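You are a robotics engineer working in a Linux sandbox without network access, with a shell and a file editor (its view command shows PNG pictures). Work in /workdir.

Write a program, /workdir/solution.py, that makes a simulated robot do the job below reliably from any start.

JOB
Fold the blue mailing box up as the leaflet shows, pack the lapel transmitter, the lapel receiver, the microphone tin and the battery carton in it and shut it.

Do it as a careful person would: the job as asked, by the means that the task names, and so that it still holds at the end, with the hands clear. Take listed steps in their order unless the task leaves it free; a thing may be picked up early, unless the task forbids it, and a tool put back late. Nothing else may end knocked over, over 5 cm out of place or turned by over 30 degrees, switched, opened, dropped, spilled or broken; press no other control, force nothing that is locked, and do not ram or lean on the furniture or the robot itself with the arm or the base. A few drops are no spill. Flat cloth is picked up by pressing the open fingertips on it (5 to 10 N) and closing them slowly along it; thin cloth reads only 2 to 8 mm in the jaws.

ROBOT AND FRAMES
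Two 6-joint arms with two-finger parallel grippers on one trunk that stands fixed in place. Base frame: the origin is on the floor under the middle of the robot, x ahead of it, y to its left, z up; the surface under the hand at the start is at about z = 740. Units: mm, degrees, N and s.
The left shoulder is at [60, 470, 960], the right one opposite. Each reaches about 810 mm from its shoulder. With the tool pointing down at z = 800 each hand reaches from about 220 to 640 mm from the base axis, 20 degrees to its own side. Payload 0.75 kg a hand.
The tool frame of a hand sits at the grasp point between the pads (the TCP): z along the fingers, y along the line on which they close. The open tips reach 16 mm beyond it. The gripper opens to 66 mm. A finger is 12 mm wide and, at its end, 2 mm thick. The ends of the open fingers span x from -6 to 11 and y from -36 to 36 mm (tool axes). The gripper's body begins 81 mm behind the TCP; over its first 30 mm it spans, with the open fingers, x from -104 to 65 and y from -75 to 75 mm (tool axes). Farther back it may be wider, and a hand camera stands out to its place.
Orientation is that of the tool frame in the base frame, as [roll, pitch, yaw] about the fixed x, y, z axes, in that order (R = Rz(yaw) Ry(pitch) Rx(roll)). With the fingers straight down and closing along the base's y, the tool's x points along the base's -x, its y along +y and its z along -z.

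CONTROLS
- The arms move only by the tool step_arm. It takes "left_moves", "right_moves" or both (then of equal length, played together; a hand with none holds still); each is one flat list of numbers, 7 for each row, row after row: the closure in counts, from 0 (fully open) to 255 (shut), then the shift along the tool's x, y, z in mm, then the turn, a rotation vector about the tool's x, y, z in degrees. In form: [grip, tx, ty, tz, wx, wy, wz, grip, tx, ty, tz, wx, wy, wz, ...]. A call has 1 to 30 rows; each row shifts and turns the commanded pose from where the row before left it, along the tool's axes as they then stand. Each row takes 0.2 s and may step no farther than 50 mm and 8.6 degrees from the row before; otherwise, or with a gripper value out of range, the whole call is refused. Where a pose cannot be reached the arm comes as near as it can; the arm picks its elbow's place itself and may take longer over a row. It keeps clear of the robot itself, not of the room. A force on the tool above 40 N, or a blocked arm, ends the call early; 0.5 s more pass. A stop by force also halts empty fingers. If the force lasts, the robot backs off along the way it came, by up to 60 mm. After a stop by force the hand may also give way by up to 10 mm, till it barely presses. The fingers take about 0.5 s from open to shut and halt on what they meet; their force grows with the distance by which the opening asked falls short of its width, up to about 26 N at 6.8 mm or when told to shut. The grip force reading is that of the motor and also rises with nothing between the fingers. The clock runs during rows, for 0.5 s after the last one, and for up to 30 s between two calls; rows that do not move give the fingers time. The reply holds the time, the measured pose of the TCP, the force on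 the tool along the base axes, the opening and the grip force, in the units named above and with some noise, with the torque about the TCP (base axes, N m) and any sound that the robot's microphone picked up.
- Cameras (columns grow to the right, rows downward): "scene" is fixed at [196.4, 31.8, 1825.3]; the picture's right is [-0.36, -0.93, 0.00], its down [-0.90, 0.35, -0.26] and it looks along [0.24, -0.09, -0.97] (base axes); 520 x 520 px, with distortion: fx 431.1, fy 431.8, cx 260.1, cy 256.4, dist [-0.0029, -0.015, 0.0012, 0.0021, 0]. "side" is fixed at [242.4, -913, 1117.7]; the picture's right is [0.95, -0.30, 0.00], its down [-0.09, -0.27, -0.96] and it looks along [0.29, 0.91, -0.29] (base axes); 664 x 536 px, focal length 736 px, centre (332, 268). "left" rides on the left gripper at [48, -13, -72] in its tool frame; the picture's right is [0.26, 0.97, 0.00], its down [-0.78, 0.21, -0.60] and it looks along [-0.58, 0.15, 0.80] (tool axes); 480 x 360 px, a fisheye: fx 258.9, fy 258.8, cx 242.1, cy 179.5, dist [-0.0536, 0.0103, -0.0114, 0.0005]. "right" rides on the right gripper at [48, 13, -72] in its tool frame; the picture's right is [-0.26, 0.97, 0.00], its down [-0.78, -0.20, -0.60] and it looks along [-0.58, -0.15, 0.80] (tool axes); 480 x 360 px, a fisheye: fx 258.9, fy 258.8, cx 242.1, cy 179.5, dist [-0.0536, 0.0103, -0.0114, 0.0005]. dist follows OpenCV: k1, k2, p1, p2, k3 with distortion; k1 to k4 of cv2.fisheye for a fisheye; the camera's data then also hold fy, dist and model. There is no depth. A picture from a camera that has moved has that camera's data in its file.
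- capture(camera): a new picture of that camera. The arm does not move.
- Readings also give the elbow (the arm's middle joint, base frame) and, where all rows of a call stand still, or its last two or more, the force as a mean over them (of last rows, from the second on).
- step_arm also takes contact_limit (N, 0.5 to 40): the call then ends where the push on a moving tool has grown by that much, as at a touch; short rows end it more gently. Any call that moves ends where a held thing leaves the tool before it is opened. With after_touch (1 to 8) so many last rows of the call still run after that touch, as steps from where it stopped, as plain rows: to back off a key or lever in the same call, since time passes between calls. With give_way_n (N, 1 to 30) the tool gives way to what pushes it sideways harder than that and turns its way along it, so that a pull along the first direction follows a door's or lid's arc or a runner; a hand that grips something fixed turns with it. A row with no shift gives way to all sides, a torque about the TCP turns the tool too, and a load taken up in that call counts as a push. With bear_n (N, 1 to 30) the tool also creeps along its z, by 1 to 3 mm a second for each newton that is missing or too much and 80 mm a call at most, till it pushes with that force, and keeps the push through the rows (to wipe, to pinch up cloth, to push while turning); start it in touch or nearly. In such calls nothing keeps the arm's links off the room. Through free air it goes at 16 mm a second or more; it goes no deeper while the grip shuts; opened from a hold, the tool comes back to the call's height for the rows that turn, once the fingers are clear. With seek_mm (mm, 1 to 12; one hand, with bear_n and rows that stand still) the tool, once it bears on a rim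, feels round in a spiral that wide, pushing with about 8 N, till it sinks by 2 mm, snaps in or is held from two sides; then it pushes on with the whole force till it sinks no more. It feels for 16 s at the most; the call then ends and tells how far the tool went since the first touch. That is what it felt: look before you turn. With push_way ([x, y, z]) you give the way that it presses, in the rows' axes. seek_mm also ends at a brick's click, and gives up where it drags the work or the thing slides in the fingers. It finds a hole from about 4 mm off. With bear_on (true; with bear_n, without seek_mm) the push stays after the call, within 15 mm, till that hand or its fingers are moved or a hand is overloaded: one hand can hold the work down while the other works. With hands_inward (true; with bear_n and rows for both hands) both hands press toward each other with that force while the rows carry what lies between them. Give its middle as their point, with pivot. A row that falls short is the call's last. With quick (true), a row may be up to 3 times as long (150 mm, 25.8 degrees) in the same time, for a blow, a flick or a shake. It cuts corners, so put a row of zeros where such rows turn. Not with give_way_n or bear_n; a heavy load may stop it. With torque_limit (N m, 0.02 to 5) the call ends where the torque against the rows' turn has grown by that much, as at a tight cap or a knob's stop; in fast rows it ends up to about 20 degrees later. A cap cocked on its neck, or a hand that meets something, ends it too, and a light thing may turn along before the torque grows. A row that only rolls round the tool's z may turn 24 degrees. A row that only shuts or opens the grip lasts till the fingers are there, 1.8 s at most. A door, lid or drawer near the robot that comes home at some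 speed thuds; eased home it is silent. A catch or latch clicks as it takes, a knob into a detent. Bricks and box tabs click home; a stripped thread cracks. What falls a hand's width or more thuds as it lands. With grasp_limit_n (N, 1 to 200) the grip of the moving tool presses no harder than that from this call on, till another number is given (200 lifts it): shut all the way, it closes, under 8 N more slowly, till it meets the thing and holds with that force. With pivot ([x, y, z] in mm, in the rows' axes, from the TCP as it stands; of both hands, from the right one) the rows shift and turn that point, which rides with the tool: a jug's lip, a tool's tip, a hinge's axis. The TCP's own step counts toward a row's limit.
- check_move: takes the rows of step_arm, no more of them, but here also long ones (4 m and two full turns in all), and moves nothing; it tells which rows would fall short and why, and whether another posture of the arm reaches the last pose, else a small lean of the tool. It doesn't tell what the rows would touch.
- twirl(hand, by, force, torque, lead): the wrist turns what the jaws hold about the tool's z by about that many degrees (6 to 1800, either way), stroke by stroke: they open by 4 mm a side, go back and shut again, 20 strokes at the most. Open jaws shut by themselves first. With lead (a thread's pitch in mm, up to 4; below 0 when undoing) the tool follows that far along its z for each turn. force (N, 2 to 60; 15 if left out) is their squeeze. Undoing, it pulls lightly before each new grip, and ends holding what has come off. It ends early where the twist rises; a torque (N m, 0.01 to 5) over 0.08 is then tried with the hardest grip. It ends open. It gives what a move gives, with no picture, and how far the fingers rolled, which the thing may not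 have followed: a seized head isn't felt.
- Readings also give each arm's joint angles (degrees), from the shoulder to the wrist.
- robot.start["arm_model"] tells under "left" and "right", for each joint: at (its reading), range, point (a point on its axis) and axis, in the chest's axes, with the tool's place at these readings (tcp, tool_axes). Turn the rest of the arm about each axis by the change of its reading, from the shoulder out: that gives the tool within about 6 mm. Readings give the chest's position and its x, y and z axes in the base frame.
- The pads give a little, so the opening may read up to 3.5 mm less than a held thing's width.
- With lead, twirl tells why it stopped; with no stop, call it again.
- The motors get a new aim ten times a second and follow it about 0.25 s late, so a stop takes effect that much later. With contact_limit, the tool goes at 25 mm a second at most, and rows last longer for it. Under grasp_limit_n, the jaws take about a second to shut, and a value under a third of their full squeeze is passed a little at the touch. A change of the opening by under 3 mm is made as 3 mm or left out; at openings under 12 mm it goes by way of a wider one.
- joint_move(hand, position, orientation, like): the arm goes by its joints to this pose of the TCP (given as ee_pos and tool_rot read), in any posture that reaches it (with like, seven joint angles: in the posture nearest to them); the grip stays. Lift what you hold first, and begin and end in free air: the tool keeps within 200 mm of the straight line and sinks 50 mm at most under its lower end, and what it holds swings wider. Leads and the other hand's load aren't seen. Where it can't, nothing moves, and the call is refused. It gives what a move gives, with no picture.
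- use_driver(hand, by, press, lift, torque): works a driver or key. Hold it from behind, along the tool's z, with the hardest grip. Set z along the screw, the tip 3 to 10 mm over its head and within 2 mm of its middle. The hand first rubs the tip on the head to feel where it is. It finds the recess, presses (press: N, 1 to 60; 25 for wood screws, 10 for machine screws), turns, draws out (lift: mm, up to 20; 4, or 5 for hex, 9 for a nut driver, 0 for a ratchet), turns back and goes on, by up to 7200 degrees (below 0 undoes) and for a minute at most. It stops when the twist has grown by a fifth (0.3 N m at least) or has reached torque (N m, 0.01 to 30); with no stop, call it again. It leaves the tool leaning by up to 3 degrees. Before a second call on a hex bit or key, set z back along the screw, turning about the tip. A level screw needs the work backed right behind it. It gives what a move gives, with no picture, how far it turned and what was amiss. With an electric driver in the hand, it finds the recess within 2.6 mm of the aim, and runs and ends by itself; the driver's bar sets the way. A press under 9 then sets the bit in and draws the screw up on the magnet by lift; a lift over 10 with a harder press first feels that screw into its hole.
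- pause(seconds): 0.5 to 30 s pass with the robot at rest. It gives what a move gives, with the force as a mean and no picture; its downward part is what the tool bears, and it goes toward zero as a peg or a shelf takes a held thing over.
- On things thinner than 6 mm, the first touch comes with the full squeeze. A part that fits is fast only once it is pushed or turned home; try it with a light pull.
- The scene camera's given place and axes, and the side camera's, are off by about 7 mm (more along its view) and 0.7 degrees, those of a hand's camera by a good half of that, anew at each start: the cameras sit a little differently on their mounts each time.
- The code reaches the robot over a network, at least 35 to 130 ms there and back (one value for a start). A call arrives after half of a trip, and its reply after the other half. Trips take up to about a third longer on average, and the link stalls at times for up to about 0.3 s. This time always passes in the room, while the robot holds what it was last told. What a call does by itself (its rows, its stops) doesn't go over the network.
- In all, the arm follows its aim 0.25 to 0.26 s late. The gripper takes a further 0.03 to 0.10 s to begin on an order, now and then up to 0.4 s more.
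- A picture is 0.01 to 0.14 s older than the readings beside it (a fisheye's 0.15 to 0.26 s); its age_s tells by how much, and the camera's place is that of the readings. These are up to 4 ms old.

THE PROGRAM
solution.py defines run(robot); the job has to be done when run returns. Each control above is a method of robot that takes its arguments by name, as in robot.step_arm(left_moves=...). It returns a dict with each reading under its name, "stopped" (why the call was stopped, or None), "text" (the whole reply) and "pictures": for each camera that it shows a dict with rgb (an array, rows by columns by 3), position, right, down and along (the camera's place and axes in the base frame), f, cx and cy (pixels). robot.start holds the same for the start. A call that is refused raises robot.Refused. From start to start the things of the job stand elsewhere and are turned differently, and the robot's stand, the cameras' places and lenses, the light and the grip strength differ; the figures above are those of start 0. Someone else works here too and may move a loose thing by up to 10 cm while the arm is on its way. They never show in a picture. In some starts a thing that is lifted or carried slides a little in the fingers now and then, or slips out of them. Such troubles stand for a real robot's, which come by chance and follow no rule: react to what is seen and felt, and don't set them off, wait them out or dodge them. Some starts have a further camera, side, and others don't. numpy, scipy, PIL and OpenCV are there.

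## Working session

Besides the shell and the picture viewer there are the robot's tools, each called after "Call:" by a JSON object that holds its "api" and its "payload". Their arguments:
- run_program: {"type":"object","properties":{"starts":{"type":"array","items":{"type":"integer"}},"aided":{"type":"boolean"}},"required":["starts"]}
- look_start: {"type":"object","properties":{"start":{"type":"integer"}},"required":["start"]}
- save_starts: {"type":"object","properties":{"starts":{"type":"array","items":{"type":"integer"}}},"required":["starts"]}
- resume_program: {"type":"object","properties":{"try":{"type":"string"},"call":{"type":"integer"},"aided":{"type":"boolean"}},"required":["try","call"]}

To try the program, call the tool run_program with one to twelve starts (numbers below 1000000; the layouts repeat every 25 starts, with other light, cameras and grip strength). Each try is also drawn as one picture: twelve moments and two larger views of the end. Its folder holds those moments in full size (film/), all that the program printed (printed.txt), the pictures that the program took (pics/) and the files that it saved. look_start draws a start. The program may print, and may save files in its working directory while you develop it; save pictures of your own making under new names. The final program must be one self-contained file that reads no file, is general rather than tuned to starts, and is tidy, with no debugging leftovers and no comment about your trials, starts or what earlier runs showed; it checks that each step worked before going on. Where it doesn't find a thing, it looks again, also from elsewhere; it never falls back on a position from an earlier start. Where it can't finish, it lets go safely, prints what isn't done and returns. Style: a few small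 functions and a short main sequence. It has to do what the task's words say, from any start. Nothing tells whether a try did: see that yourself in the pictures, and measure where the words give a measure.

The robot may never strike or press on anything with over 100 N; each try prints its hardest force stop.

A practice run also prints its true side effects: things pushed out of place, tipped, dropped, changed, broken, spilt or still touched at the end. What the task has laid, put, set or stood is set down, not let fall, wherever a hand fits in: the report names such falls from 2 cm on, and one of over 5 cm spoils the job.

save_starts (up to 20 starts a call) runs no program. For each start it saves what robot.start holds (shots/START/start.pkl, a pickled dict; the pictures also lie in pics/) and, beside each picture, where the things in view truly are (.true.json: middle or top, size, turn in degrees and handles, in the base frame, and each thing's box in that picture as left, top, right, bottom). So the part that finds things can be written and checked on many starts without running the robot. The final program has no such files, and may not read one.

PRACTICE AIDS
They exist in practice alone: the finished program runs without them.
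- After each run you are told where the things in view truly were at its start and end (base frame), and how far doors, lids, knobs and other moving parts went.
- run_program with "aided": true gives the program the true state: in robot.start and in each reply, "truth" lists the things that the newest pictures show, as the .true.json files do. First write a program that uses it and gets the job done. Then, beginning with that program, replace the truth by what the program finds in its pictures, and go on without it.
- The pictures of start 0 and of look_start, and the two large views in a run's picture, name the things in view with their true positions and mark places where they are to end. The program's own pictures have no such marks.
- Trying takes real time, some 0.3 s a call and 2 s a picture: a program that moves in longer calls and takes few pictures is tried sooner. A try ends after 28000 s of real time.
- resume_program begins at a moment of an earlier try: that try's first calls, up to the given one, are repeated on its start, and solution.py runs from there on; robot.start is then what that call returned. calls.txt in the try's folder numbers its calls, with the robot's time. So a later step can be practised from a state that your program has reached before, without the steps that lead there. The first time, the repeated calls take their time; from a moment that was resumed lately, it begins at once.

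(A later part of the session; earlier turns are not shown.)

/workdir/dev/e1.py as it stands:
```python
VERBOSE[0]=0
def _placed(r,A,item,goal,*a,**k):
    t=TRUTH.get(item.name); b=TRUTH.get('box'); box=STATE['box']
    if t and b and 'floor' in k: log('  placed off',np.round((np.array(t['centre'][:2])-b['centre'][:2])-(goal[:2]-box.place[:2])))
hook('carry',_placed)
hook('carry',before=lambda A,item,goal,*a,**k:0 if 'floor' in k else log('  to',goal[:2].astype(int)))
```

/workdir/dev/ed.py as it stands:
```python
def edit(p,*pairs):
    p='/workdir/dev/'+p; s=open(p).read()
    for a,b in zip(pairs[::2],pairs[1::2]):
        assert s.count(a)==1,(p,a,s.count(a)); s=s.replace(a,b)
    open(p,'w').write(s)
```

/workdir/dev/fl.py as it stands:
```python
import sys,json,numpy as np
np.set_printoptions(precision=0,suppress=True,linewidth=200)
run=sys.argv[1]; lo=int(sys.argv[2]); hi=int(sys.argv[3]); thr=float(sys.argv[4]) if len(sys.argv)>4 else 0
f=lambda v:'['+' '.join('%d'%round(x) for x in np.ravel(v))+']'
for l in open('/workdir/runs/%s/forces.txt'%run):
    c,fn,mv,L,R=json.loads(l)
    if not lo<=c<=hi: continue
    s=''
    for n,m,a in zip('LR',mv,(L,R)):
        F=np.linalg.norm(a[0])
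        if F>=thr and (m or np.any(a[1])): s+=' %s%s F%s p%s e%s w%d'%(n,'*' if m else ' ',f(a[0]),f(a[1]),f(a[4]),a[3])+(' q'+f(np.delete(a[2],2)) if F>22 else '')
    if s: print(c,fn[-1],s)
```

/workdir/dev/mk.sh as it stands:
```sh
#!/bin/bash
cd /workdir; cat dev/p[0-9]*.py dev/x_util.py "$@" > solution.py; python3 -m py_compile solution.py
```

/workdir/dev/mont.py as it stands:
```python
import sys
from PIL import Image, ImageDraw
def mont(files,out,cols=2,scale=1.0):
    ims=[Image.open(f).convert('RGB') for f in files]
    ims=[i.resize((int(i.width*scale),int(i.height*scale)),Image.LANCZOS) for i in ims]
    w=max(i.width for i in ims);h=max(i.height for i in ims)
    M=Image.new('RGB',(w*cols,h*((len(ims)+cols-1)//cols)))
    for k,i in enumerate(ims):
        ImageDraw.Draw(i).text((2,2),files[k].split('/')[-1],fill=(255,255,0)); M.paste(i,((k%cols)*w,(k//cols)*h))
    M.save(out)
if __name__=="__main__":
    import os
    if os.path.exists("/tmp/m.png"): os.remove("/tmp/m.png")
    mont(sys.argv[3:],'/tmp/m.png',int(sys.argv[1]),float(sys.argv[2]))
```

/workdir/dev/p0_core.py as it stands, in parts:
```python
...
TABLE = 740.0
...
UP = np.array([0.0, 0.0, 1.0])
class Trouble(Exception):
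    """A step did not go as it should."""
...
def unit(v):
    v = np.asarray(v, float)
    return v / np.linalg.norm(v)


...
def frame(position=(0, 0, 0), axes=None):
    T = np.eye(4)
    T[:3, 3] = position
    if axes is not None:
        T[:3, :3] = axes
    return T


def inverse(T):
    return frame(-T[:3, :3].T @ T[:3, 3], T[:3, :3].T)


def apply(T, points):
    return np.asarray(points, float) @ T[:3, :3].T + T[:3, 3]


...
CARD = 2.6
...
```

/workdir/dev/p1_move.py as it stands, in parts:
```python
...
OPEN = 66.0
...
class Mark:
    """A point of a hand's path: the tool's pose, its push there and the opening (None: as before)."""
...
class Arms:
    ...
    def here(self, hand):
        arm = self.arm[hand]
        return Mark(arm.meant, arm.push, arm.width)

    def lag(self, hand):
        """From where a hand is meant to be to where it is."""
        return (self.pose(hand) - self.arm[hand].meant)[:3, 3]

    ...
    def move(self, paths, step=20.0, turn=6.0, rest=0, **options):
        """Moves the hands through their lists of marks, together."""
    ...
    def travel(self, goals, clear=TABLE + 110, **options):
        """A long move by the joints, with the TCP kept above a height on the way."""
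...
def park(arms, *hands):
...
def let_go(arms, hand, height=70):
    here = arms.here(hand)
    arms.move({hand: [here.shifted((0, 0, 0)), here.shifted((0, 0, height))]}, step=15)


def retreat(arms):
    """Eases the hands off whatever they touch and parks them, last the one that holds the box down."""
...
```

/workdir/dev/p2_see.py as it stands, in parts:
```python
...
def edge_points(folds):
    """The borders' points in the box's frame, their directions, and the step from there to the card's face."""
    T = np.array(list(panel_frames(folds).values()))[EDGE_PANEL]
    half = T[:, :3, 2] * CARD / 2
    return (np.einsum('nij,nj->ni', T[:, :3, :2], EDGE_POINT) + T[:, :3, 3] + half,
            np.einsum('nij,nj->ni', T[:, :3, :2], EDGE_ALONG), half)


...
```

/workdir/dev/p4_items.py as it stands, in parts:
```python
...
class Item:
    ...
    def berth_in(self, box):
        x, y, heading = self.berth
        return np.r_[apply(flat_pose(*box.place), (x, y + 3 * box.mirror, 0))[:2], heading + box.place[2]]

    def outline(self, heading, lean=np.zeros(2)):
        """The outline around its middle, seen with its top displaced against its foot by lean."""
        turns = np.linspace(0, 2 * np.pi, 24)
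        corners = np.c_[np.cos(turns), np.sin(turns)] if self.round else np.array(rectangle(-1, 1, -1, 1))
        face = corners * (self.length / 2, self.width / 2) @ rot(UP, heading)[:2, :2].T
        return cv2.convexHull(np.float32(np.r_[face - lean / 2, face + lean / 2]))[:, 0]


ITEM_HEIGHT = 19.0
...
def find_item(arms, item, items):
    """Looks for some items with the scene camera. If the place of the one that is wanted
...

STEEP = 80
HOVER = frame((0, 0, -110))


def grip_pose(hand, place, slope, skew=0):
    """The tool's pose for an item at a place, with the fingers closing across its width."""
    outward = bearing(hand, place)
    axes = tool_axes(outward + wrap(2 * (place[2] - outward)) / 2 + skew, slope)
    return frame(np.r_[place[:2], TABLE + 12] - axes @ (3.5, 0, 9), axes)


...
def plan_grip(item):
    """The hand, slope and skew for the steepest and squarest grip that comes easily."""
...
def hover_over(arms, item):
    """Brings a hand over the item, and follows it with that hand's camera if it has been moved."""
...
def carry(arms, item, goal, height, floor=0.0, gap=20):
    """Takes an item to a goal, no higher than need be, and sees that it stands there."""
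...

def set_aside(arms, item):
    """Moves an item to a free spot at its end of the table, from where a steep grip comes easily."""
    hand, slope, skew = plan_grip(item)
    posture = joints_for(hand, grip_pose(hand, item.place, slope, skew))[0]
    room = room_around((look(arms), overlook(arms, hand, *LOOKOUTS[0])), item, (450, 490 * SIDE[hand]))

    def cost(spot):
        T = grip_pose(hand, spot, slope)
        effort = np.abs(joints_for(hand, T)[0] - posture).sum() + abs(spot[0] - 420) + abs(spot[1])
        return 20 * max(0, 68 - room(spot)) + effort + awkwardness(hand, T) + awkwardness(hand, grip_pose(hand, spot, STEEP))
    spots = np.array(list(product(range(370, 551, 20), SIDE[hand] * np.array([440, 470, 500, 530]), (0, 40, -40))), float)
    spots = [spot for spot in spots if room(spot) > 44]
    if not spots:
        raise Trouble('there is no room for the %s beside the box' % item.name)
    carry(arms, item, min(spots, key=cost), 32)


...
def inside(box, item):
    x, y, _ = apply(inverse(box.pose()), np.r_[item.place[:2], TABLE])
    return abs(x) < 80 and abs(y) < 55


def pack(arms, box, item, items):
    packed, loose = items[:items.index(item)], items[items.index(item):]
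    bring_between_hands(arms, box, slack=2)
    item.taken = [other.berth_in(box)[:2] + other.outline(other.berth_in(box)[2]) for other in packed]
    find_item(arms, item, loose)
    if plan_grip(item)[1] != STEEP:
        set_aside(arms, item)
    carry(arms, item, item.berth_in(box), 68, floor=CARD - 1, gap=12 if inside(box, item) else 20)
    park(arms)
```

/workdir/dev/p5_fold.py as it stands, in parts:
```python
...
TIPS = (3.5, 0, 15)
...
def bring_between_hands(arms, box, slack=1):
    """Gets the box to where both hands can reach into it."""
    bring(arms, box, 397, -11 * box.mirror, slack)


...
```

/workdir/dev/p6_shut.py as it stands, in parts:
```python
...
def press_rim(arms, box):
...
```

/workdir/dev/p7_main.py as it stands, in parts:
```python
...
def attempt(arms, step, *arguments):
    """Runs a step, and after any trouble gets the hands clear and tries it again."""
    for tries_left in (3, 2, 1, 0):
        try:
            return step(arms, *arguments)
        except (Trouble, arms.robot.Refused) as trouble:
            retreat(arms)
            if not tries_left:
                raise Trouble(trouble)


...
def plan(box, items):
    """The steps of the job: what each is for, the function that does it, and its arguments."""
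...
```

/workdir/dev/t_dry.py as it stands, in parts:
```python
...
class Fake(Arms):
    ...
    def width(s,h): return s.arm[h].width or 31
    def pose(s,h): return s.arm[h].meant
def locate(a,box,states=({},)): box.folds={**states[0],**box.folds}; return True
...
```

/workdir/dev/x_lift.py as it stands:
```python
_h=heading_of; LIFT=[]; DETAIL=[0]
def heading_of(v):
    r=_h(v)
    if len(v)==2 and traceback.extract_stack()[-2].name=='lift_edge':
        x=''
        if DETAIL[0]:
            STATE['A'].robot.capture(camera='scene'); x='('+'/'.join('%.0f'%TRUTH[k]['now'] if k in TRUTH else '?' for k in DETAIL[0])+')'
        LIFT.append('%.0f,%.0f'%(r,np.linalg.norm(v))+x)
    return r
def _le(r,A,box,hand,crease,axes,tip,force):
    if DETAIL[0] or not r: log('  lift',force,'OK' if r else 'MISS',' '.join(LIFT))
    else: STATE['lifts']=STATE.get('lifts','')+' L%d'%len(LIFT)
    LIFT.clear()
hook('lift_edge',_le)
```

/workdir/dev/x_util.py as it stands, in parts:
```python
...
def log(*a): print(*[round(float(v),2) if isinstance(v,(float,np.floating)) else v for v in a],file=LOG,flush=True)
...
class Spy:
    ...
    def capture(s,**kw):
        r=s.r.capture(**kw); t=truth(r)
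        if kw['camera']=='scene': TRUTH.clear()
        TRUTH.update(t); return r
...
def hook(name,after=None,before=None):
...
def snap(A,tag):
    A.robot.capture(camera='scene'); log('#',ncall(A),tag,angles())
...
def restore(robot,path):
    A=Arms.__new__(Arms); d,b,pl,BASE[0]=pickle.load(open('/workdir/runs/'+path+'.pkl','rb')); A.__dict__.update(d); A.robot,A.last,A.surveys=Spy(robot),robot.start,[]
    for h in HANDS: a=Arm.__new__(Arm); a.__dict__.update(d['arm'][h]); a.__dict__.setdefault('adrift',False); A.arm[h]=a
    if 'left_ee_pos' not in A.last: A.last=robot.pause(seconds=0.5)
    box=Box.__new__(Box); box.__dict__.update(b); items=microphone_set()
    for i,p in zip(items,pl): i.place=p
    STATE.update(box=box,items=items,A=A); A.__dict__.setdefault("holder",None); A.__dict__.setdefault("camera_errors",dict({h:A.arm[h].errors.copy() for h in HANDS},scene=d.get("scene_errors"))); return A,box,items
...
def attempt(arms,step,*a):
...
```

View /workdir/runs/118_start140/film.png

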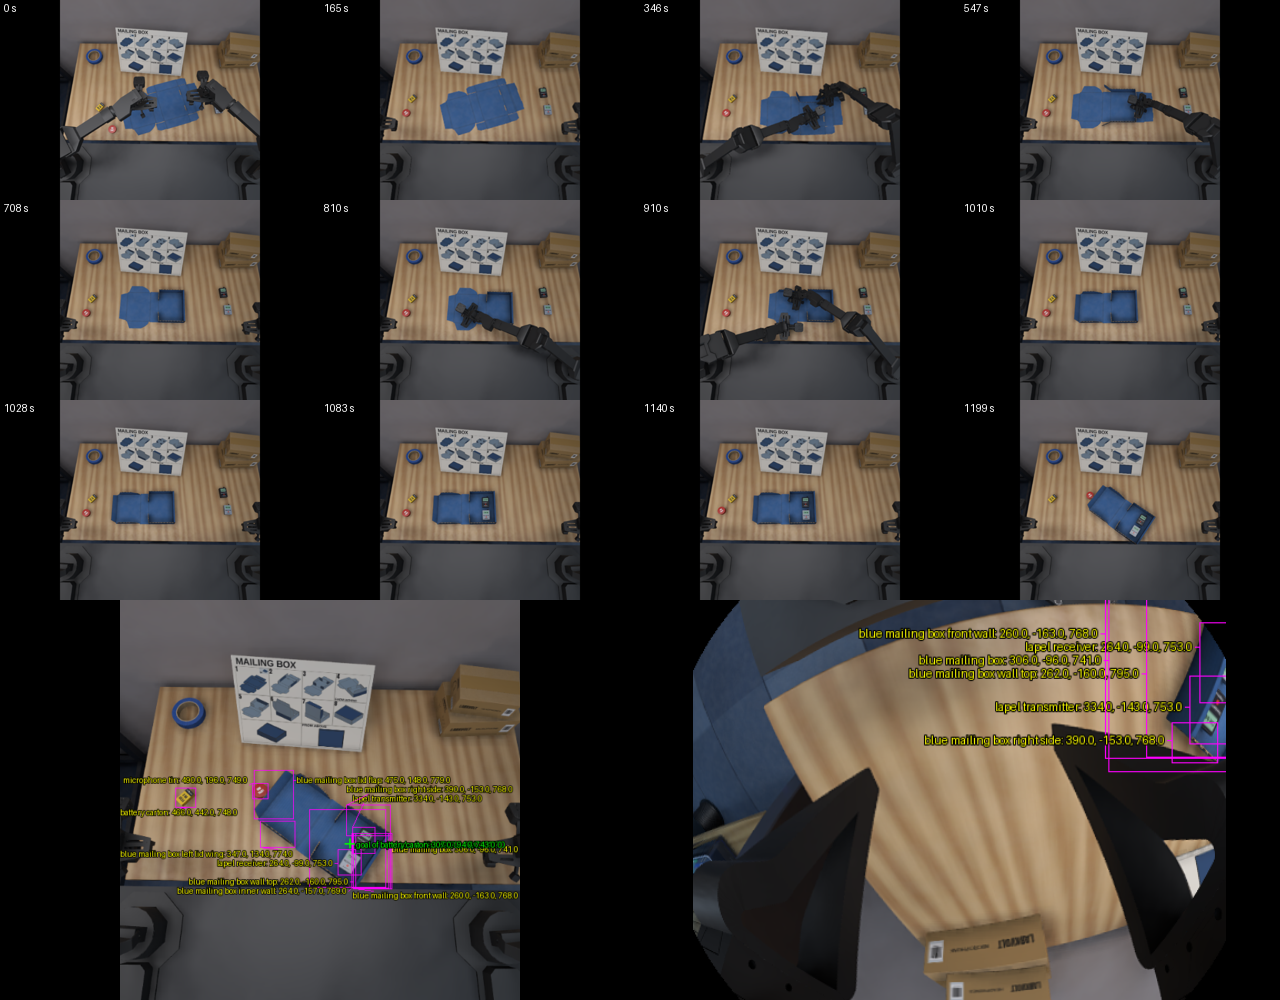

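```bash
cd /workdir; sed -n '/^> 507/,$p' runs/118_start140/log.txt | cut -c1-200; python3 - <<'E'
import json
for l in open('/workdir/runs/118_start140/forces.txt'):
    r=json.loads(l)
    if 510<=r[0]<=517 or 527<=r[0]<=532 or 541<=r[0]<=547 or r[0]>=555: print(r[0],r[1][-1],r[3][0],'w',r[3][3],'lag',r[3][4])
E
grep -n "" runs/118_start140/calls.txt | sed -n '511,519p;528,533p;542,548p' | cut -c1-100 | tr '\n' ';'; for r in runs/11[2378]_*; do grep -B1 "not in the fingers" $r/log.txt | grep -v "^--" | cut -c1-90 | tr '\n' ' ' | sed "s/^/$(basename $r) /; s/$/\n/" ; done | sed 's/Trouble(.the//g; s/is not in the fingers.) \[[^]]*\]//g; s/[LR]side=[0-9]*//g; s/{} the held thing left the tool/LEFT/g' | cut -c1-260
```

```text
> 507 pack microphone tin
!! call 514 {'stopped in row 5 (left hand)': 'the held thing left the tool; the commanded pose is now the measured one'} stopped in row 5 (left hand): the held thing left the tool; the commanded pose 
TROUBLE 516 Trouble('the microphone tin is not in the fingers') [406.0, -17.0] 2.0 Bw=2 Fw=90 inw=90 LBear=86 LFear=90 Lwing=89 flap=59 RBear=86 Rwing=88 wtop=90
> 522 pack microphone tin
!! call 529 {'stopped in row 5 (left hand)': 'the held thing left the tool; the commanded pose is now the measured one'} stopped in row 5 (left hand): the held thing left the tool; the commanded pose 
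TROUBLE 531 Trouble('the microphone tin is not in the fingers') [406.0, -17.0] 2.0 Bw=2 Fw=90 inw=90 LBear=86 LFear=90 Lwing=89 flap=59 Rwing=88 wtop=90
> 537 pack microphone tin
!! call 544 {'stopped in row 10 (left hand)': 'the held thing left the tool; the commanded pose is now the measured one'} stopped in row 10 (left hand): the held thing left the tool; the commanded pos
TROUBLE 546 Trouble('the microphone tin is not in the fingers') [406.0, -17.0] 2.0 Bw=2 Fw=90 inw=90 LBear=86 LFear=90 Lwing=89 flap=59 Rwing=88 wtop=90
> 552 pack microphone tin
  spot scene tin 0.51 [452.  306.  -22.7] err [1. 1. 0.]
TROUBLE 559 Trouble('the microphone tin is not in the fingers') [406.0, -17.0] 2.0 Bw=3 Fw=90 inw=90 LBear=86 LFear=90 Lwing=89 Lside=90 flap=59 RBear=86 Rwing=88 Rside=90 wtop=90
510 hover_over [-5.3, -1.0, 0.2] w 66.0 lag [-1.6, 0.0, 0.1]
512 carry [-4.0, -0.8, 3.5] w 66.0 lag [-0.8, 1.4, 0.3]
513 carry [-4.4, -1.3, 1.1] w 47.3 lag [-0.5, 1.5, -0.0]
514 carry [-2.6, 0.6, 0.0] w 12.6 lag [-17.4, 395.8, 6.1]
515 carry [-6.3, 1.5, 1.3] w 0.0 lag [-10.8, 386.2, 5.9]
516 carry [-11.6, 11.5, 1.2] w 0.0 lag [-2.7, -4.4, -0.2]
517 retreat [0.9, 0.2, -3.5] w 0.0 lag [-0.8, -1.4, -0.4]
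527 carry [-5.4, -0.5, 2.7] w 66.0 lag [-1.0, 2.0, -0.4]
528 carry [-4.3, -0.7, 1.4] w 47.6 lag [-0.3, 1.6, -0.2]
529 carry [-2.7, 0.4, -0.4] w 0.7 lag [-15.3, 431.3, 3.7]
530 carry [-7.9, 0.9, 0.5] w 0.7 lag [0.4, 409.5, 3.7]
531 carry [-11.1, 11.6, 0.8] w 0.7 lag [-3.6, -2.7, 0.0]
532 retreat [0.6, -0.6, -4.1] w 0.7 lag [-1.4, -0.9, -1.7]
542 carry [-5.6, -1.5, 3.2] w 66.0 lag [-0.5, 1.8, -0.4]
543 carry [-4.6, -0.5, 1.1] w 47.6 lag [0.0, 2.5, -0.2]
544 carry [-3.2, 1.3, -0.6] w 13.6 lag [59.4, 294.5, 10.6]
545 carry [-8.2, 4.2, 1.8] w 0.0 lag [67.0, 266.5, 7.5]
546 carry [-11.4, 12.3, -0.3] w 0.0 lag [-2.7, -3.1, -0.8]
547 retreat [0.8, -0.2, -4.2] w 0.0 lag [-0.6, -0.8, -1.4]
555 hover_over [-5.5, 2.9, 1.8] w 66.0 lag [-0.2, -0.4, -0.4]
557 carry [-6.0, 3.1, 3.8] w 66.0 lag [-0.5, -2.9, 1.2]
558 carry [-3.3, 1.1, 3.1] w 51.7 lag [1.8, -4.8, 1.2]
559 carry [-5.0, 5.0, 0.8] w 0.0 lag [-1.9, -2.5, 2.0]
560 retreat [1.1, -1.0, -4.0] w 0.0 lag [-0.9, -0.3, 1.8]
561 park [5.3, -0.3, 1.0] w 0.0 lag [0.1, 0.1, -0.6]
563 retreat [5.8, -1.2, 0.0] w 0.0 lag [-0.3, 1.0, -1.3]
564 park [3.7, -1.1, -0.1] w 0.0 lag [-0.6, 1.0, -1.5]
511:511 1086.9 s capture;512:512 1089.6 s step_arm;513:513 1092.4 s step_arm;514:514 1094.7 s step_arm;515:515 1095.7 s step_arm;516:516 1099.3 s step_arm;517:517 1101.4 s step_arm;518:518 1105.6 s step_arm;519:519 1106.5 s joint_move;528:528 1120.8 s step_arm;529:529 1123.2 s step_arm;530:530 1124.4 s step_arm;531:531 1128.1 s step_arm;532:532 1130.1 s step_arm;533:533 1134.3 s step_arm;542:542 1147.0 s step_arm;543:543 1149.8 s step_arm;544:544 1152.7 s step_arm;545:545 1154.0 s step_arm;546:546 1156.6 s step_arm;547:547 1158.6 s step_arm;548:548 1162.9 s step_arm;112_start59 !! call 497 {'stopped in row 5 (left hand)': 'the held thing left the tool;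 the commanded  TROUBLE 499  microphone tin  2.0 Bw=2 Fw > 505 pack microphone tin TROUBLE 511  microphone tin  2.0 Bw=2 Fw 
112_start61 > 34 clear_away lapel transmitter TROUBLE 42  lapel transmitter  -174.0  
112_start66 > 50 clear_away lapel receiver TROUBLE 55  lapel receiver  164.0  !! call 80 {'stopped in row 4 (left hand)': 'the held thing left the tool; the commanded p TROUBLE 82  microphone tin  164.0  
113_start77 !! call 56 {'stopped in row 6 (right hand)': 'the held thing left the tool; the commanded  TROUBLE 58  lapel receiver  3.0  !! call 515 {'stopped in row 8 (left hand)': 'the held thing left the tool; the commanded  TROUBLE 517  battery carton  1.0 
113_start80 !! call 56 {'stopped in row 5 (right hand)': 'the held thing left the tool; the commanded  TROUBLE 58  lapel receiver  17.0  
113_start85 !! call 56 {'stopped in row 7 (right hand)': 'the held thing left the tool; the commanded  TROUBLE 58  lapel receiver  1.0  !! call 83 {'stopped in row 9 (left hand)': 'the held thing left the tool; the commanded p TROUBLE 85  microphone tin  1.0  
117_start121 > 39 clear_away microphone tin TROUBLE 44  microphone tin  -10.0  !! call 473 {'stopped in row 6 (right hand)': 'the held thing left the tool; the commanded TROUBLE 475  lapel transmitter  0.0 Fw=90 
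117_start124   spot scene carton -0.00 NOT FOUND   TROUBLE 499  battery carton  2.0 Fw=90 i 
117_start127 !! call 502 {'stopped in row 6 (left hand)': 'the held thing left the tool; the commanded  TROUBLE 504  battery carton  1.0 Fw=90 i 
117_start128 !! call 470 {'stopped in row 4 (right hand)': 'the held thing left the tool; the commanded TROUBLE 472  lapel receiver  1.0 Fw=90 i 
117_start130 !! call 577 {'stopped in row 5 (left hand)': 'the held thing left the tool; the commanded  TROUBLE 579  battery carton  0.0 Fw=90 i 
118_start132   to [ 430 -440] TROUBLE 47  lapel transmitter  -9.0  
118_start134 > 480 pack lapel transmitter TROUBLE 486  lapel transmitter  1.0 Fw=9 
118_start137 !! call 469 {'stopped in row 5 (right hand)': 'the held thing left the tool; the commanded TROUBLE 471  lapel transmitter  0.0 Fw=9 
118_start139   to [ 430 -440] TROUBLE 47  lapel transmitter  -178.0  !! call 501 {'stopped in row 5 (right hand)': 'the held thing left the tool; the commanded TROUBLE 503  lapel transmitter  180.0 LB 
118_start140 !! call 514 {'stopped in row 5 (left hand)': 'the held thing left the tool; the commanded  TROUBLE 516  microphone tin  2.0 Bw=2 Fw !! call 529 {'stopped in row 5 (left hand)': 'the held thing left the tool; the commanded  TROUBLE 531  microphone 
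118_start141   to [510 440] TROUBLE 101  battery carton  164.0  
```

```bash
cd /workdir; python3 - <<'E'
import sys; sys.path.insert(0,'dev')
from ed import edit
s=open('dev/p4_items.py').read()
edit('p4_items.py',s[s.index('def pack('):],'''def nudge(arms, item, shift):
    """Slides an item along with the shut fingertips pressed on its top."""
    hand, _, T = hover_over(arms, item)
    top = frame(np.r_[item.place[:2], TABLE + ITEM_HEIGHT] - T[:3, :3] @ TIPS, T[:3, :3])
    end = frame(shift) @ top
    arms.move({hand: [Mark(frame(45 * UP) @ top, width=0), Mark(frame(8 * UP) @ top), Mark(top, -7 * UP)]}, step=10, rest=1)
    arms.move({hand: Mark(end, 4 * unit(shift) - 7 * UP)}, step=6, rest=1)
    let_go(arms, hand)
    item.place[:2] += shift[:2]


def work_free(arms, box, item):
    """Makes room for the fingers around an item that has fallen close to a standing panel."""
    for _ in range(3):
        edges = apply(box.pose(), edge_points(box.folds)[0])
        gap = min(item.place[:2] - edges[edges[:, 2] > TABLE + 30, :2], key=np.linalg.norm)
        if inside(box, item) or np.linalg.norm(gap) > item.width / 2 + 30:
            return
        nudge(arms, item, np.r_[unit(gap) * (item.width / 2 + 50) - gap, 0])
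        find_item(arms, item, [item])
        locate(arms, box)
    raise Trouble('the %s does not come away from the box' % item.name)


def pack(arms, box, item, items):
    packed, loose = items[:items.index(item)], items[items.index(item):]
    bring_between_hands(arms, box, slack=2)
    item.taken = [other.berth_in(box)[:2] + other.outline(other.berth_in(box)[2]) for other in packed]
    find_item(arms, item, loose)
    work_free(arms, box, item)
    if plan_grip(item)[1] != STEEP:
        set_aside(arms, item, OVER_WALLS)
    carry(arms, item, item.berth_in(box), OVER_WALLS, floor=CARD - 1, gap=12 if inside(box, item) else 20)
    park(arms)
''',
"def set_aside(arms, item):","def set_aside(arms, item, height):","min(spots, key=cost), 32)","min(spots, key=cost), height)",
"        set_aside(arms, item)\n    park","        set_aside(arms, item, OVER_ITEMS)\n    park",
"range(370, 551, 20)","range(370, 531, 20)",
"STEEP = 80\n","STEEP = 80\nOVER_ITEMS, OVER_WALLS = 32, 68\n")
edit('p7_main.py',"for tries_left in (3, 2, 1, 0):","for tries_left in range(5, -1, -1):")
E
cat > dev/e6.py <<'E'
def _n(r,A,item,shift):
    A.robot.capture(camera='scene'); log('  nudged',shift[:2],'lag',A.lag('left'),'now',TRUTH.get(item.name,{}).get('centre'),TRUTH.get(item.name,{}).get('tilt'),TRUTH['box']['centre'],TRUTH['box']['yaw'])
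hook('nudge',_n,before=lambda A,item,shift:log('  nudge from',item.place,TRUTH.get(item.name,{}).get('centre')))
def drop_at(A,box,item,x,y,h):
    """dev: let the item fall at a place of the box frame"""
    hand,slope,start=hover_over(A,item)
    goal=np.r_[apply(box.pose(),(x,y,0))[:2],h]; end=grip_pose(hand,goal,slope)
    A.move({hand:[Mark(start@frame((0,0,-b)),width=min(OPEN,item.width+20)) for b in (70,25,0)]},step=14,rest=1)
    A.move({hand:Mark(start,width=0)},rest=6,grasp_limit_n=20)
    A.travel({hand:Mark(frame(68*UP)@end)},clear=start[2,3]+68,rest=1)
    log('held',A.width(hand)); A.move({hand:Mark(frame(68*UP)@end,width=OPEN)},rest=3,grasp_limit_n=200); item.place=None; park(A)
    A.robot.capture(camera='scene'); t=TRUTH.get(item.name,{}); log('dropped at',apply(inverse(box.pose()),t.get('centre',(0,0,0))),t.get('yaw'),t.get('tilt'))
def run(robot):
    exec(open('/workdir/dev/POINT').read())
E
echo "resume(robot,'118_start140/c552',18,19)" > dev/POINT; dev/mk.sh dev/x_lift.py dev/e1.py dev/e6.py
```

```text
(no output)
```

Call:
{"api": "resume_program", "payload": {"try": "118_start140", "call": 552, "aided": true}}

```text
start 140: the program ran to its end; ended at 1210 s after 24 calls; force stops 0; side effects: none; picture: runs/119_start140/film.png
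truly, at the start (base frame, mm): blue mailing box middle [444.0, -81.0, 741.0], turned 17.0 degrees; lapel transmitter middle [522.0, -424.0, 750.0], turned -85.0 degrees; blue mailing box inside top [444.0, -79.0, 743.0], turned 17.0 degrees; lapel receiver middle [412.0, -380.0, 750.0], turned -82.0 degrees; microphone tin middle [267.0, 292.0, 749.0], turned 91.0 degrees; battery carton middle [409.0, 385.0, 748.0], turned -128.0 degrees; blue mailing box left front ear middle [353.0, -221.0, 741.0], turned to -0.0 degrees (shut 90.0, open 0.0); blue mailing box left side middle [322.0, -118.0, 741.0], turned to 0.0 degrees (shut 90.0, open 0.0); blue mailing box lid middle [384.0, 121.0, 741.0], turned to 0.0 degrees (shut 90.0, open 0.0); blue mailing box left lid wing middle [270.0, 91.0, 741.0], turned to 0.0 degrees (shut 90.0, open 0.0); blue mailing box front wall middle [476.0, -185.0, 741.0], turned to -0.0 degrees (shut 90.0, open 0.0); blue mailing box wall top middle [484.0, -213.0, 741.0], turned to -0.0 degrees (shut 90.0, open 0.0); blue mailing box back wall middle [413.0, 23.0, 741.0], turned to -0.0 degrees (shut 90.0, open 0.0); blue mailing box inner wall middle [493.0, -242.0, 741.0], turned to -0.0 degrees (shut 90.0, open 0.0); blue mailing box left back ear middle [291.0, -15.0, 741.0], turned to 0.0 degrees (shut 90.0, open 0.0); blue mailing box lid flap middle [355.0, 216.0, 741.0], turned to 0.0 degrees (shut 90.0, open 0.0)
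truly, at the end (base frame, mm): blue mailing box middle [405.0, -25.0, 741.0], turned 2.0 degrees; lapel transmitter middle [448.0, -46.0, 753.0], turned -88.0 degrees; blue mailing box inside top [405.0, -23.0, 743.0], turned 2.0 degrees; lapel receiver middle [364.0, -49.0, 753.0], turned -88.0 degrees; microphone tin middle [443.0, 13.0, 752.0], turned 30.0 degrees; battery carton middle [466.0, 442.0, 748.0], turned -132.0 degrees; blue mailing box lid flap middle [397.0, 277.0, 758.0], turned to 49.2 degrees (shut 90.0, open 0.0); blue mailing box left lid wing middle [302.0, 187.0, 763.0], turned to 89.0 degrees (shut 90.0, open 0.0); blue mailing box lid middle [399.0, 187.0, 742.0], turned to -1.8 degrees (shut 90.0, open 0.0); blue mailing box left front ear middle [335.0, -105.0, 768.0], turned to 89.6 degrees (shut 90.0, open 0.0); blue mailing box right lid wing middle [497.0, 193.0, 763.0], turned to 87.9 degrees (shut 90.0, open 0.0); blue mailing box wall top middle [407.0, -103.0, 795.0], turned to 89.5 degrees (shut 90.0, open 0.0); blue mailing box front wall middle [407.0, -106.0, 768.0], turned to 89.5 degrees (shut 90.0, open 0.0); blue mailing box inner wall middle [407.0, -99.0, 769.0], turned to 89.7 degrees (shut 90.0, open 0.0)
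truly, parts that move: blue mailing box left front ear turns from 90 (shut) to 0 (open) degrees: -0 at the start, -49.5 to 154.6 on the way, 89.6 at the end; blue mailing box left side turns from 90 (shut) to 0 (open) degrees: 0 at the start, 0 to 152.2 on the way, 89.8 at the end; blue mailing box lid turns from 90 (shut) to 0 (open) degrees: 0 at the start, -1.8 to 8.2 on the way, -1.8 at the end; blue mailing box left lid wing turns from 90 (shut) to 0 (open) degrees: 0 at the start, 0 to 149.3 on the way, 89 at the end; blue mailing box front wall turns from 90 (shut) to 0 (open) degrees: -0 at the start, -0 to 90.5 on the way, 89.5 at the end; blue mailing box wall top turns from 90 (shut) to 0 (open) degrees: -0 at the start, -0 to 97.2 on the way, 89.5 at the end; blue mailing box back wall turns from 90 (shut) to 0 (open) degrees: -0 at the start, -0.1 to 84 on the way, 1.4 at the end; blue mailing box inner wall turns from 90 (shut) to 0 (open) degrees: -0 at the start, -0 to 110.6 on the way, 89.7 at the end
```

```bash
cd /workdir; cut -c1-200 runs/119_start140/log.txt; python3 dev/fl.py 119_start140 552 566 | cut -c1-200; ls runs/119_start140/pics | grep png | head -8; P=runs/119_start140/pics; python3 dev/mont.py 2 1.0 $(ls $P/*left.png | sed -n '2,3p')
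```

```text
> 552 pack microphone tin
  spot scene tin 0.51 [452.  306.  -22.7] err [1. 1. 0.]
  nudge from [452.  306.  -22.7] [451.0, 305.0, 749.0]
  nudged [ 7.4 59.8] lag [-0.1 -0.3 -0.2] now [461.0, 366.0, 749.0] 0 [405.0, -25.0, 741.0] 2.0
  placed off [-3. -1.]
< ok 18s d0 [405.0, -25.0] 2.0 Fw=90 inw=90 LBear=86 LFear=90 Lwing=89 Lside=90 lid=-2 flap=49 RBear=86 RFear=90 Rwing=88 Rside=90 wtop=90
555 hover_over  L* F[-7 3 1] p[0 0 0] e[0 0 0] w66
557 nudge  L* F[0 1 15] p[0 0 -7] e[-3 1 0] w0
558 nudge  L* F[5 -5 5] p[0 4 -7] e[-1 0 0] w0
559 let_go  L* F[0 0 -4] p[0 0 0] e[0 0 0] w0
561 park  L* F[4 0 0] p[0 0 0] e[-3 3 -1] w0
565 hover_over  L* F[-6 1 1] p[0 0 0] e[-3 0 -2] w66
611_scene.png
612_scene.png
614_left.png
618_scene.png
621_scene.png
622_scene.png
624_left.png
632_left.png
```

View /tmp/m.png

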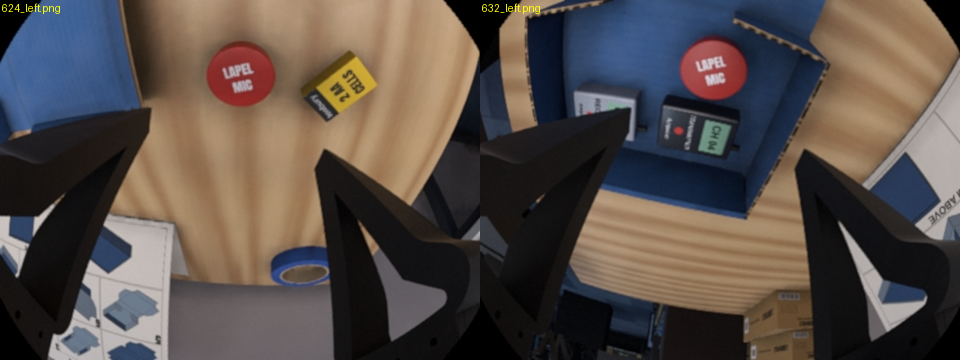

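```bash
cd /workdir; python3 - <<'E'
import sys; sys.path.insert(0,'dev')
from ed import edit
edit('p4_items.py',"    top = frame(np.r_[item.place[:2], TABLE + ITEM_HEIGHT] - T[:3, :3] @ TIPS, T[:3, :3])\n",
"    spot = np.r_[item.place[:2], TABLE + ITEM_HEIGHT] + unit(shift) * item.width / 5\n    top = frame(spot - T[:3, :3] @ TIPS, T[:3, :3])\n")
E
grep "^>" runs/118_start135/log.txt | tail -5
cat > dev/POINT <<'E'
A,box,items=restore(robot,'118_start135/c511')
for k,x,y,h in ((2,0,275,0),(3,85,200,0),(2,-70,100,0),(3,10,303,30),(2,100,240,0),(3,-60,280,-30)):
    it=items[k]; log('---',it.name,x,y)
    try:
        find_item(A,it,[it]); work_free(A,box,it); drop_at(A,box,it,x,y,h); locate(A,box); find_item(A,it,[it]); work_free(A,box,it); 
        set_aside(A,it,68); park(A); snap(A,'aside')
    except Trouble as e: log('TROUBLE',e); retreat(A)
for st in plan(box,items)[18:]: attempt(A,*st[1:])
E
sed -i "s/exec(open('\/workdir\/dev\/POINT').read())/exec(open('\/workdir\/dev\/POINT').read(),dict(globals(),robot=robot))/" dev/e6.py; dev/mk.sh dev/x_lift.py dev/e1.py dev/e6.py
```

```text
> 483 pack lapel transmitter
> 497 pack lapel receiver
> 511 pack microphone tin
> 525 pack battery carton
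> 539 shut
```

Call:
{"api": "resume_program", "payload": {"try": "118_start135", "call": 511, "aided": true}}

```text
start 135: the program crashed; ended at 2020 s after 584 calls; force stops 5, the hardest at 54 N; side effects: none; picture: runs/120_start135/film.png
truly, at the start (base frame, mm): blue mailing box middle [388.0, -31.0, 741.0], turned 1.0 degrees; lapel transmitter middle [514.0, -312.0, 750.0], turned -90.0 degrees; blue mailing box inside top [388.0, -30.0, 743.0], turned 1.0 degrees; lapel receiver middle [383.0, -343.0, 750.0], turned -22.0 degrees; microphone tin middle [565.0, 422.0, 749.0], turned -160.0 degrees; battery carton middle [548.0, 304.0, 748.0], turned 34.0 degrees; blue mailing box inner wall middle [390.0, -199.0, 741.0], turned to -0.0 degrees (shut 90.0, open 0.0); blue mailing box wall top middle [390.0, -170.0, 741.0], turned to -0.0 degrees (shut 90.0, open 0.0); blue mailing box front wall middle [389.0, -140.0, 741.0], turned to -0.0 degrees (shut 90.0, open 0.0); blue mailing box back wall middle [387.0, 77.0, 741.0], turned to -0.0 degrees (shut 90.0, open 0.0); blue mailing box left back ear middle [259.0, 74.0, 741.0], turned to 0.0 degrees (shut 90.0, open 0.0); blue mailing box lid middle [385.0, 180.0, 741.0], turned to 0.0 degrees (shut 90.0, open 0.0); blue mailing box left lid wing middle [268.0, 182.0, 741.0], turned to 0.0 degrees (shut 90.0, open 0.0); blue mailing box left front ear middle [261.0, -141.0, 741.0], turned to -0.0 degrees (shut 90.0, open 0.0); blue mailing box left side middle [260.0, -33.0, 741.0], turned to 0.0 degrees (shut 90.0, open 0.0); blue mailing box right front ear middle [517.0, -137.0, 741.0], turned to -0.0 degrees (shut 90.0, open 0.0)
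truly, at the end (base frame, mm): blue mailing box middle [405.0, -21.0, 741.0], turned 1.0 degrees; lapel transmitter middle [468.0, -35.0, 753.0], turned -89.0 degrees; blue mailing box inside top [405.0, -19.0, 743.0], turned 1.0 degrees; lapel receiver middle [355.0, -21.0, 753.0], turned -102.0 degrees; microphone tin middle [445.0, 22.0, 752.0], turned 92.0 degrees; battery carton middle [416.0, 243.0, 752.0], turned -89.0 degrees; blue mailing box lid flap middle [399.0, 282.0, 758.0], turned to 47.3 degrees (shut 90.0, open 0.0); blue mailing box left lid wing middle [301.0, 192.0, 762.0], turned to 80.5 degrees (shut 90.0, open 0.0); blue mailing box lid middle [401.0, 190.0, 742.0], turned to -1.4 degrees (shut 90.0, open 0.0); blue mailing box left front ear middle [334.0, -101.0, 768.0], turned to 89.6 degrees (shut 90.0, open 0.0); blue mailing box right lid wing middle [499.0, 196.0, 762.0], turned to 86.3 degrees (shut 90.0, open 0.0); blue mailing box wall top middle [407.0, -99.0, 795.0], turned to 90.2 degrees (shut 90.0, open 0.0); blue mailing box front wall middle [407.0, -103.0, 768.0], turned to 89.5 degrees (shut 90.0, open 0.0); blue mailing box inner wall middle [407.0, -95.0, 768.0], turned to 89.0 degrees (shut 90.0, open 0.0)
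truly, parts that move: blue mailing box inner wall turns from 90 (shut) to 0 (open) degrees: -0 at the start, -0 to 109.2 on the way, 89 at the end; blue mailing box wall top turns from 90 (shut) to 0 (open) degrees: -0 at the start, -0 to 97.5 on the way, 90.2 at the end; blue mailing box front wall turns from 90 (shut) to 0 (open) degrees: -0 at the start, -0 to 90.4 on the way, 89.5 at the end; blue mailing box back wall turns from 90 (shut) to 0 (open) degrees: -0 at the start, -0.2 to 88.9 on the way, 1 at the end; blue mailing box left back ear turns from 90 (shut) to 0 (open) degrees: 0 at the start, -55.6 to 153.3 on the way, 86.3 at the end; blue mailing box lid turns from 90 (shut) to 0 (open) degrees: 0 at the start, -1.8 to 8.6 on the way, -1.4 at the end; blue mailing box left lid wing turns from 90 (shut) to 0 (open) degrees: 0 at the start, 0 to 148.3 on the way, 80.5 at the end; blue mailing box left front ear turns from 90 (shut) to 0 (open) degrees: -0 at the start, -55.7 to 150.6 on the way, 89.6 at the end
Traceback (most recent call last):
  File "solution.py", line 1611, in attempt
    return step(arms, *arguments)
  File "solution.py", line 1726, in logged
    try: r=step(arms,*a)
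           ~~~~^^^^^^^^^
  File "solution.py", line 1090, in pack
    carry(arms, item, item.berth_in(box), OVER_WALLS, floor=CARD - 1, gap=12 if inside(box, item) else 20)
    ~~~~~^^^^^^^^^^^^^^^^^^^^^^^^^^^^^^^^^^^^^^^^^^^^^^^^^^^^^^^^^^^^^^^^^^^^^^^^^^^^^^^^^^^^^^^^^^^^^^^^^
  File "solution.py", line 1689, in g
    r=f(*a,**k)
  File "solution.py", line 1689, in g
    r=f(*a,**k)
  File "solution.py", line 1000, in carry
    raise Trouble('something lies where the %s is to go' % item.name)
<run_path>.Trouble: something lies where the battery carton is to go

During handling of the above exception, another exception occurred:

Traceback (most recent call last):
  File "solution.py", line 1791, in run
    exec(open('/workdir/dev/POINT').read(),dict(globals(),robot=robot))
    ~~~~^^^^^^^^^^^^^^^^^^^^^^^^^^^^^^^^^^^^^^^^^^^^^^^^^^^^^^^^^^^^^^^
  File "<string>", line 8, in <module>
  File "solution.py", line 1729, in attempt
    return _attempt(arms,logged,*a)
  File "solution.py", line 1615, in attempt
    raise Trouble(trouble)
<run_path>.Trouble: something lies where the battery carton is to go
```

```bash
cd /workdir; sed -e 's/ \(Fw\|inw\|wtop\|[LR]side\|[LR]Fear\)=[-0-9]*//g; s/\.0\b//g; s/  */ /g; s/{.*} stopped//' runs/120_start135/log.txt | grep -v "spot scene" | cut -c1-150 | head -70 | tr '\n' ';' | cut -c1-5000; python3 dev/mont.py 4 0.6 $(ls runs/120_start135/film/* | sed -n '1,12p')
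```

```text
--- microphone tin 0 275;held 47.4;dropped at [ -7.3 256. 13. ] -151 0; to [490 440];# 541 aside [401, -14] 1 LBear=86 Lwing=87 lid=-2 flap=58 Rwing=88;--- battery carton 85 200;held 30.3;dropped at [ 65. 204.6 11. ] 92 0; nudge from [468. 184. 0.] [464, 187, 751]; nudged [-36.8 -0.9] lag [1.4 1.7 0.8] now [431, 187, 751] 0 [388, -19, 741] 6; nudge from [435. 183. 3.] [431, 187, 751]; nudged [-35.6 -4.8] lag [1.5 2.3 0.5] now [400, 182, 751] 0 [375, -27, 741] 11; nudge from [404. 180. 15.] [400, 182, 751]; nudged [-34.6 -6. ] lag [ 2.1 2.2 -0.1] now [370, 176, 751] 0 [375, -27, 741] 11;TROUBLE the battery carton does not come away from the box;--- microphone tin -70 100;held 47.7;dropped at [-74.7 111.8 27. ] -160 82; nudge from [297. 51. -60.5] [283, 62, 767]; spot left tin 0.82 [292. 52. -61.] err [ 9. -10. 0.]; nudged [-6. 54.5] lag [-0.1 0.4 -0.3] now [286, 69, 768] 99 [375, -27, 741] 11; nudge from [292. 69. -59.9] [286, 69, 768]; spot left tin 0.73 [296. 58. -60.2] err [ 10. -11. 0.]; nudged [-7.1 35.5] lag [-1.3 0. -0.1] now [281, 63, 767] 82 [375, -27, 741] 11; nudge from [290. 61. -60.6] [281, 63, 767]; spot left tin 0.82 [291. 52. -61.1] err [ 10. -11. 0.]; nudged [-12.7 41.7] lag [0.2 1. 0.6] now [259, 68, 752] 0 [375, -27, 741] 11;TROUBLE the microphone tin does not come away from the box;--- battery carton 10 303;held 30.3;dropped at [ 16.4 292.9 20. ] 102 46; nudge from [340. 254. 9.] [335, 258, 760]; nudged [ 11.7 -40.1] lag [-0.2 1.1 1. ] now [332, 265, 760] 46 [375, -24, 741] 12; nudge from [338. 261. 9.] [332, 265, 760]; nudged [ 15.9 -43.5] lag [-0.6 1.1 -0.6] now [331, 258, 759] 90 [374, -18, 741] 12; nudge from [337. 257. 21.] [331, 258, 759]; spot left carton 0.67 [341. 261. 21.] err [10. 3. 9.];!! call 672 {'stopped in row 13 (left hand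)': 'the force on the tool passed its limit at 40 N (the readings are from after stopped in row 13 (left han;!! call 673 {'stopped in row 3 (left hand)': 'the force on the tool passed its limit at 40 N (the readings are from after stopped in row 3 (left hand);TROUBLE stopped in row 3 (left hand): the force on the tool passed its limit at 40 N (the readings are from after the stop); the commanded pose is now;--- microphone tin 100 240; nudge from [266. 72. -62.6] [257, 74, 753]; spot right tin 0.49 [260. 76. -63.1] err [3. 2. 0.]; nudged [-7.1 36. ] lag [-3.5 0.8 -1.8] now [258, 112, 752] 0 [361, 2, 741] 5; nudge from [267. 108. -60.2] [258, 112, 752]; spot left tin 0.60 [264. 108. -60.6] err [ 6. -4. 0.]; nudged [-0.8 33. ] lag [-2.4 -1.2 -1.3] now [257, 139, 752] 0 [352, 22, 741] 2; nudge from [266. 135. -58.4] [257, 139, 752]; spot left tin 0.59 [263. 135. -58.8] err [ 6. -4. 0.]; nudged [ 2.1 32.6] lag [-1.6 -0.7 -0.4] now [259, 167, 752] 0 [345, 43, 741] -2;TROUBLE the microphone tin does not come away from the box;--- battery carton -60 280; nudge from [379. 319. 9.] [374, 320, 758]; spot left carton 0.70 [385. 321. 9.] err [11. 1. 7.];!! call 720 {'stopped in row 13 (left hand)': 'the force on the tool passed its limit at 54 N (the readings are from after stopped in row 13 (left han;!! call 721 {'stopped in row 3 (left hand)': 'the force on the tool passed its limit at 52 N (the readings are from after stopped in row 3 (left hand);TROUBLE stopped in row 3 (left hand): the force on the tool passed its limit at 52 N (the readings are from after the stop); the commanded pose is now;> 727 pack microphone tin; nudge from [308. 118. -54.8] [301, 121, 752]; nudged [ 4.5 31.8] lag [-1.7 -1.5 0.3] now [306, 146, 752] 0 [377, 14, 741] -8; nudge from [312. 142. -52.5] [306, 146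, 752]; nudged [ 7.5 31.4] lag [-1.4 -1.4 -0.4] now [314, 167, 752] 0 [371, 30, 741] -13; nudge from [320. 164. -49.6] [314, 167, 752]; nudged [ 5.4 31.4] lag [-3.5 -2.2 0. ] now [320, 187, 752] 0 [365, 46, 741] -17;TROUBLE 766 Trouble('the microphone tin does not come away from the box') [365, 46] -17 LBear=87 Lwing=81 flap=46 Rwing=86;> 772 pack microphone tin; nudge from [323. 126. -52.6] [317, 130, 752]; nudged [ 4. 31.1] lag [-1.8 -1.1 0.2] now [332, 139, 752] 0 [385, -1, 741] -8; nudge from [338. 135. -50.3] [332, 139, 752]; nudged [ 14.7 -23.8] lag [-0.1 0.5 0.9] now [351, 112, 752] 0 [385, -1, 741] -8;
```

```bash
cd /workdir; for r in runs/11[12378]_*; do awk -v r=$(basename $r) '/^>/{s=$3} /^< ok/{if((s=="pack"||s=="shut")&&$4!="d0")print r,s,$4}' $r/log.txt; done; python3 - <<'E'
import sys; sys.path.insert(0,'/workdir/dev')
from ed import edit
s=open('/workdir/dev/p4_items.py').read()
edit('p4_items.py',s[s.index('def nudge('):s.index('def pack(')],'''def nudge(arms, box, item, shift):
    """Slides an item along with the shut fingertips pressed on its top. On the lid, the other hand holds the box."""
    hand, _, T = hover_over(arms, item)
    spot = np.r_[item.place[:2], TABLE + ITEM_HEIGHT] + unit(shift) * item.width / 5
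    top = frame(spot - T[:3, :3] @ TIPS, T[:3, :3])
    if hand == box.lid_hand:
        press_rim(arms, box)
    for height in range(48, -1, -6):
        arms.move({hand: Mark(frame(height * UP) @ top, width=0)}, step=10)
        if arms.lag(hand)[2] > 5:
            break
    start = arms.here(hand).pose
    arms.move({hand: [Mark(start, -7 * UP), Mark(frame(shift) @ top, 4 * unit(shift) - 7 * UP)]}, step=6, rest=1)
    item.place[:2] += shift[:2]
    retreat(arms)


def work_free(arms, box, item):
    """Makes room for the fingers around an item that has fallen close to a standing panel."""
    for _ in range(3):
        edges = apply(box.pose(), edge_points(box.folds)[0])
        gap = min(item.place[:2] - edges[edges[:, 2] > TABLE + 30, :2], key=np.linalg.norm)
        if inside(box, item) or np.linalg.norm(gap) > item.width / 2 + 30:
            return
        nudge(arms, box, item, np.r_[unit(gap) * (item.width / 2 + 50) - gap, 0])
        find_item(arms, item, [item])
        locate(arms, box)


''')
E
sed -i 's/def _n(r,A,item,shift)/def _n(r,A,box,item,shift)/; s/lambda A,item,shift/lambda A,box,item,shift/' dev/e6.py
cat > dev/POINT <<'E'
A,box,items=restore(robot,'118_start135/c511')
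for k,x,y,h in ((3,85,200,0),(3,10,303,30),(2,20,305,0),(3,-60,280,-30),(2,100,240,0),(3,30,318,0)):
    it=items[k]; log('---',it.name,x,y)
    try:
        find_item(A,it,[it]); work_free(A,box,it); drop_at(A,box,it,x,y,h); locate(A,box); find_item(A,it,[it]); work_free(A,box,it); 
        set_aside(A,it,68); park(A); snap(A,'aside')
    except Trouble as e: log('TROUBLE',e); retreat(A)
try:
    for st in plan(box,items)[18:]: attempt(A,*st[1:])
except Trouble as e: log('GAVE UP',e)
E
dev/mk.sh dev/x_lift.py dev/e1.py dev/e6.py
```

```text
113_start89 shut d1
```

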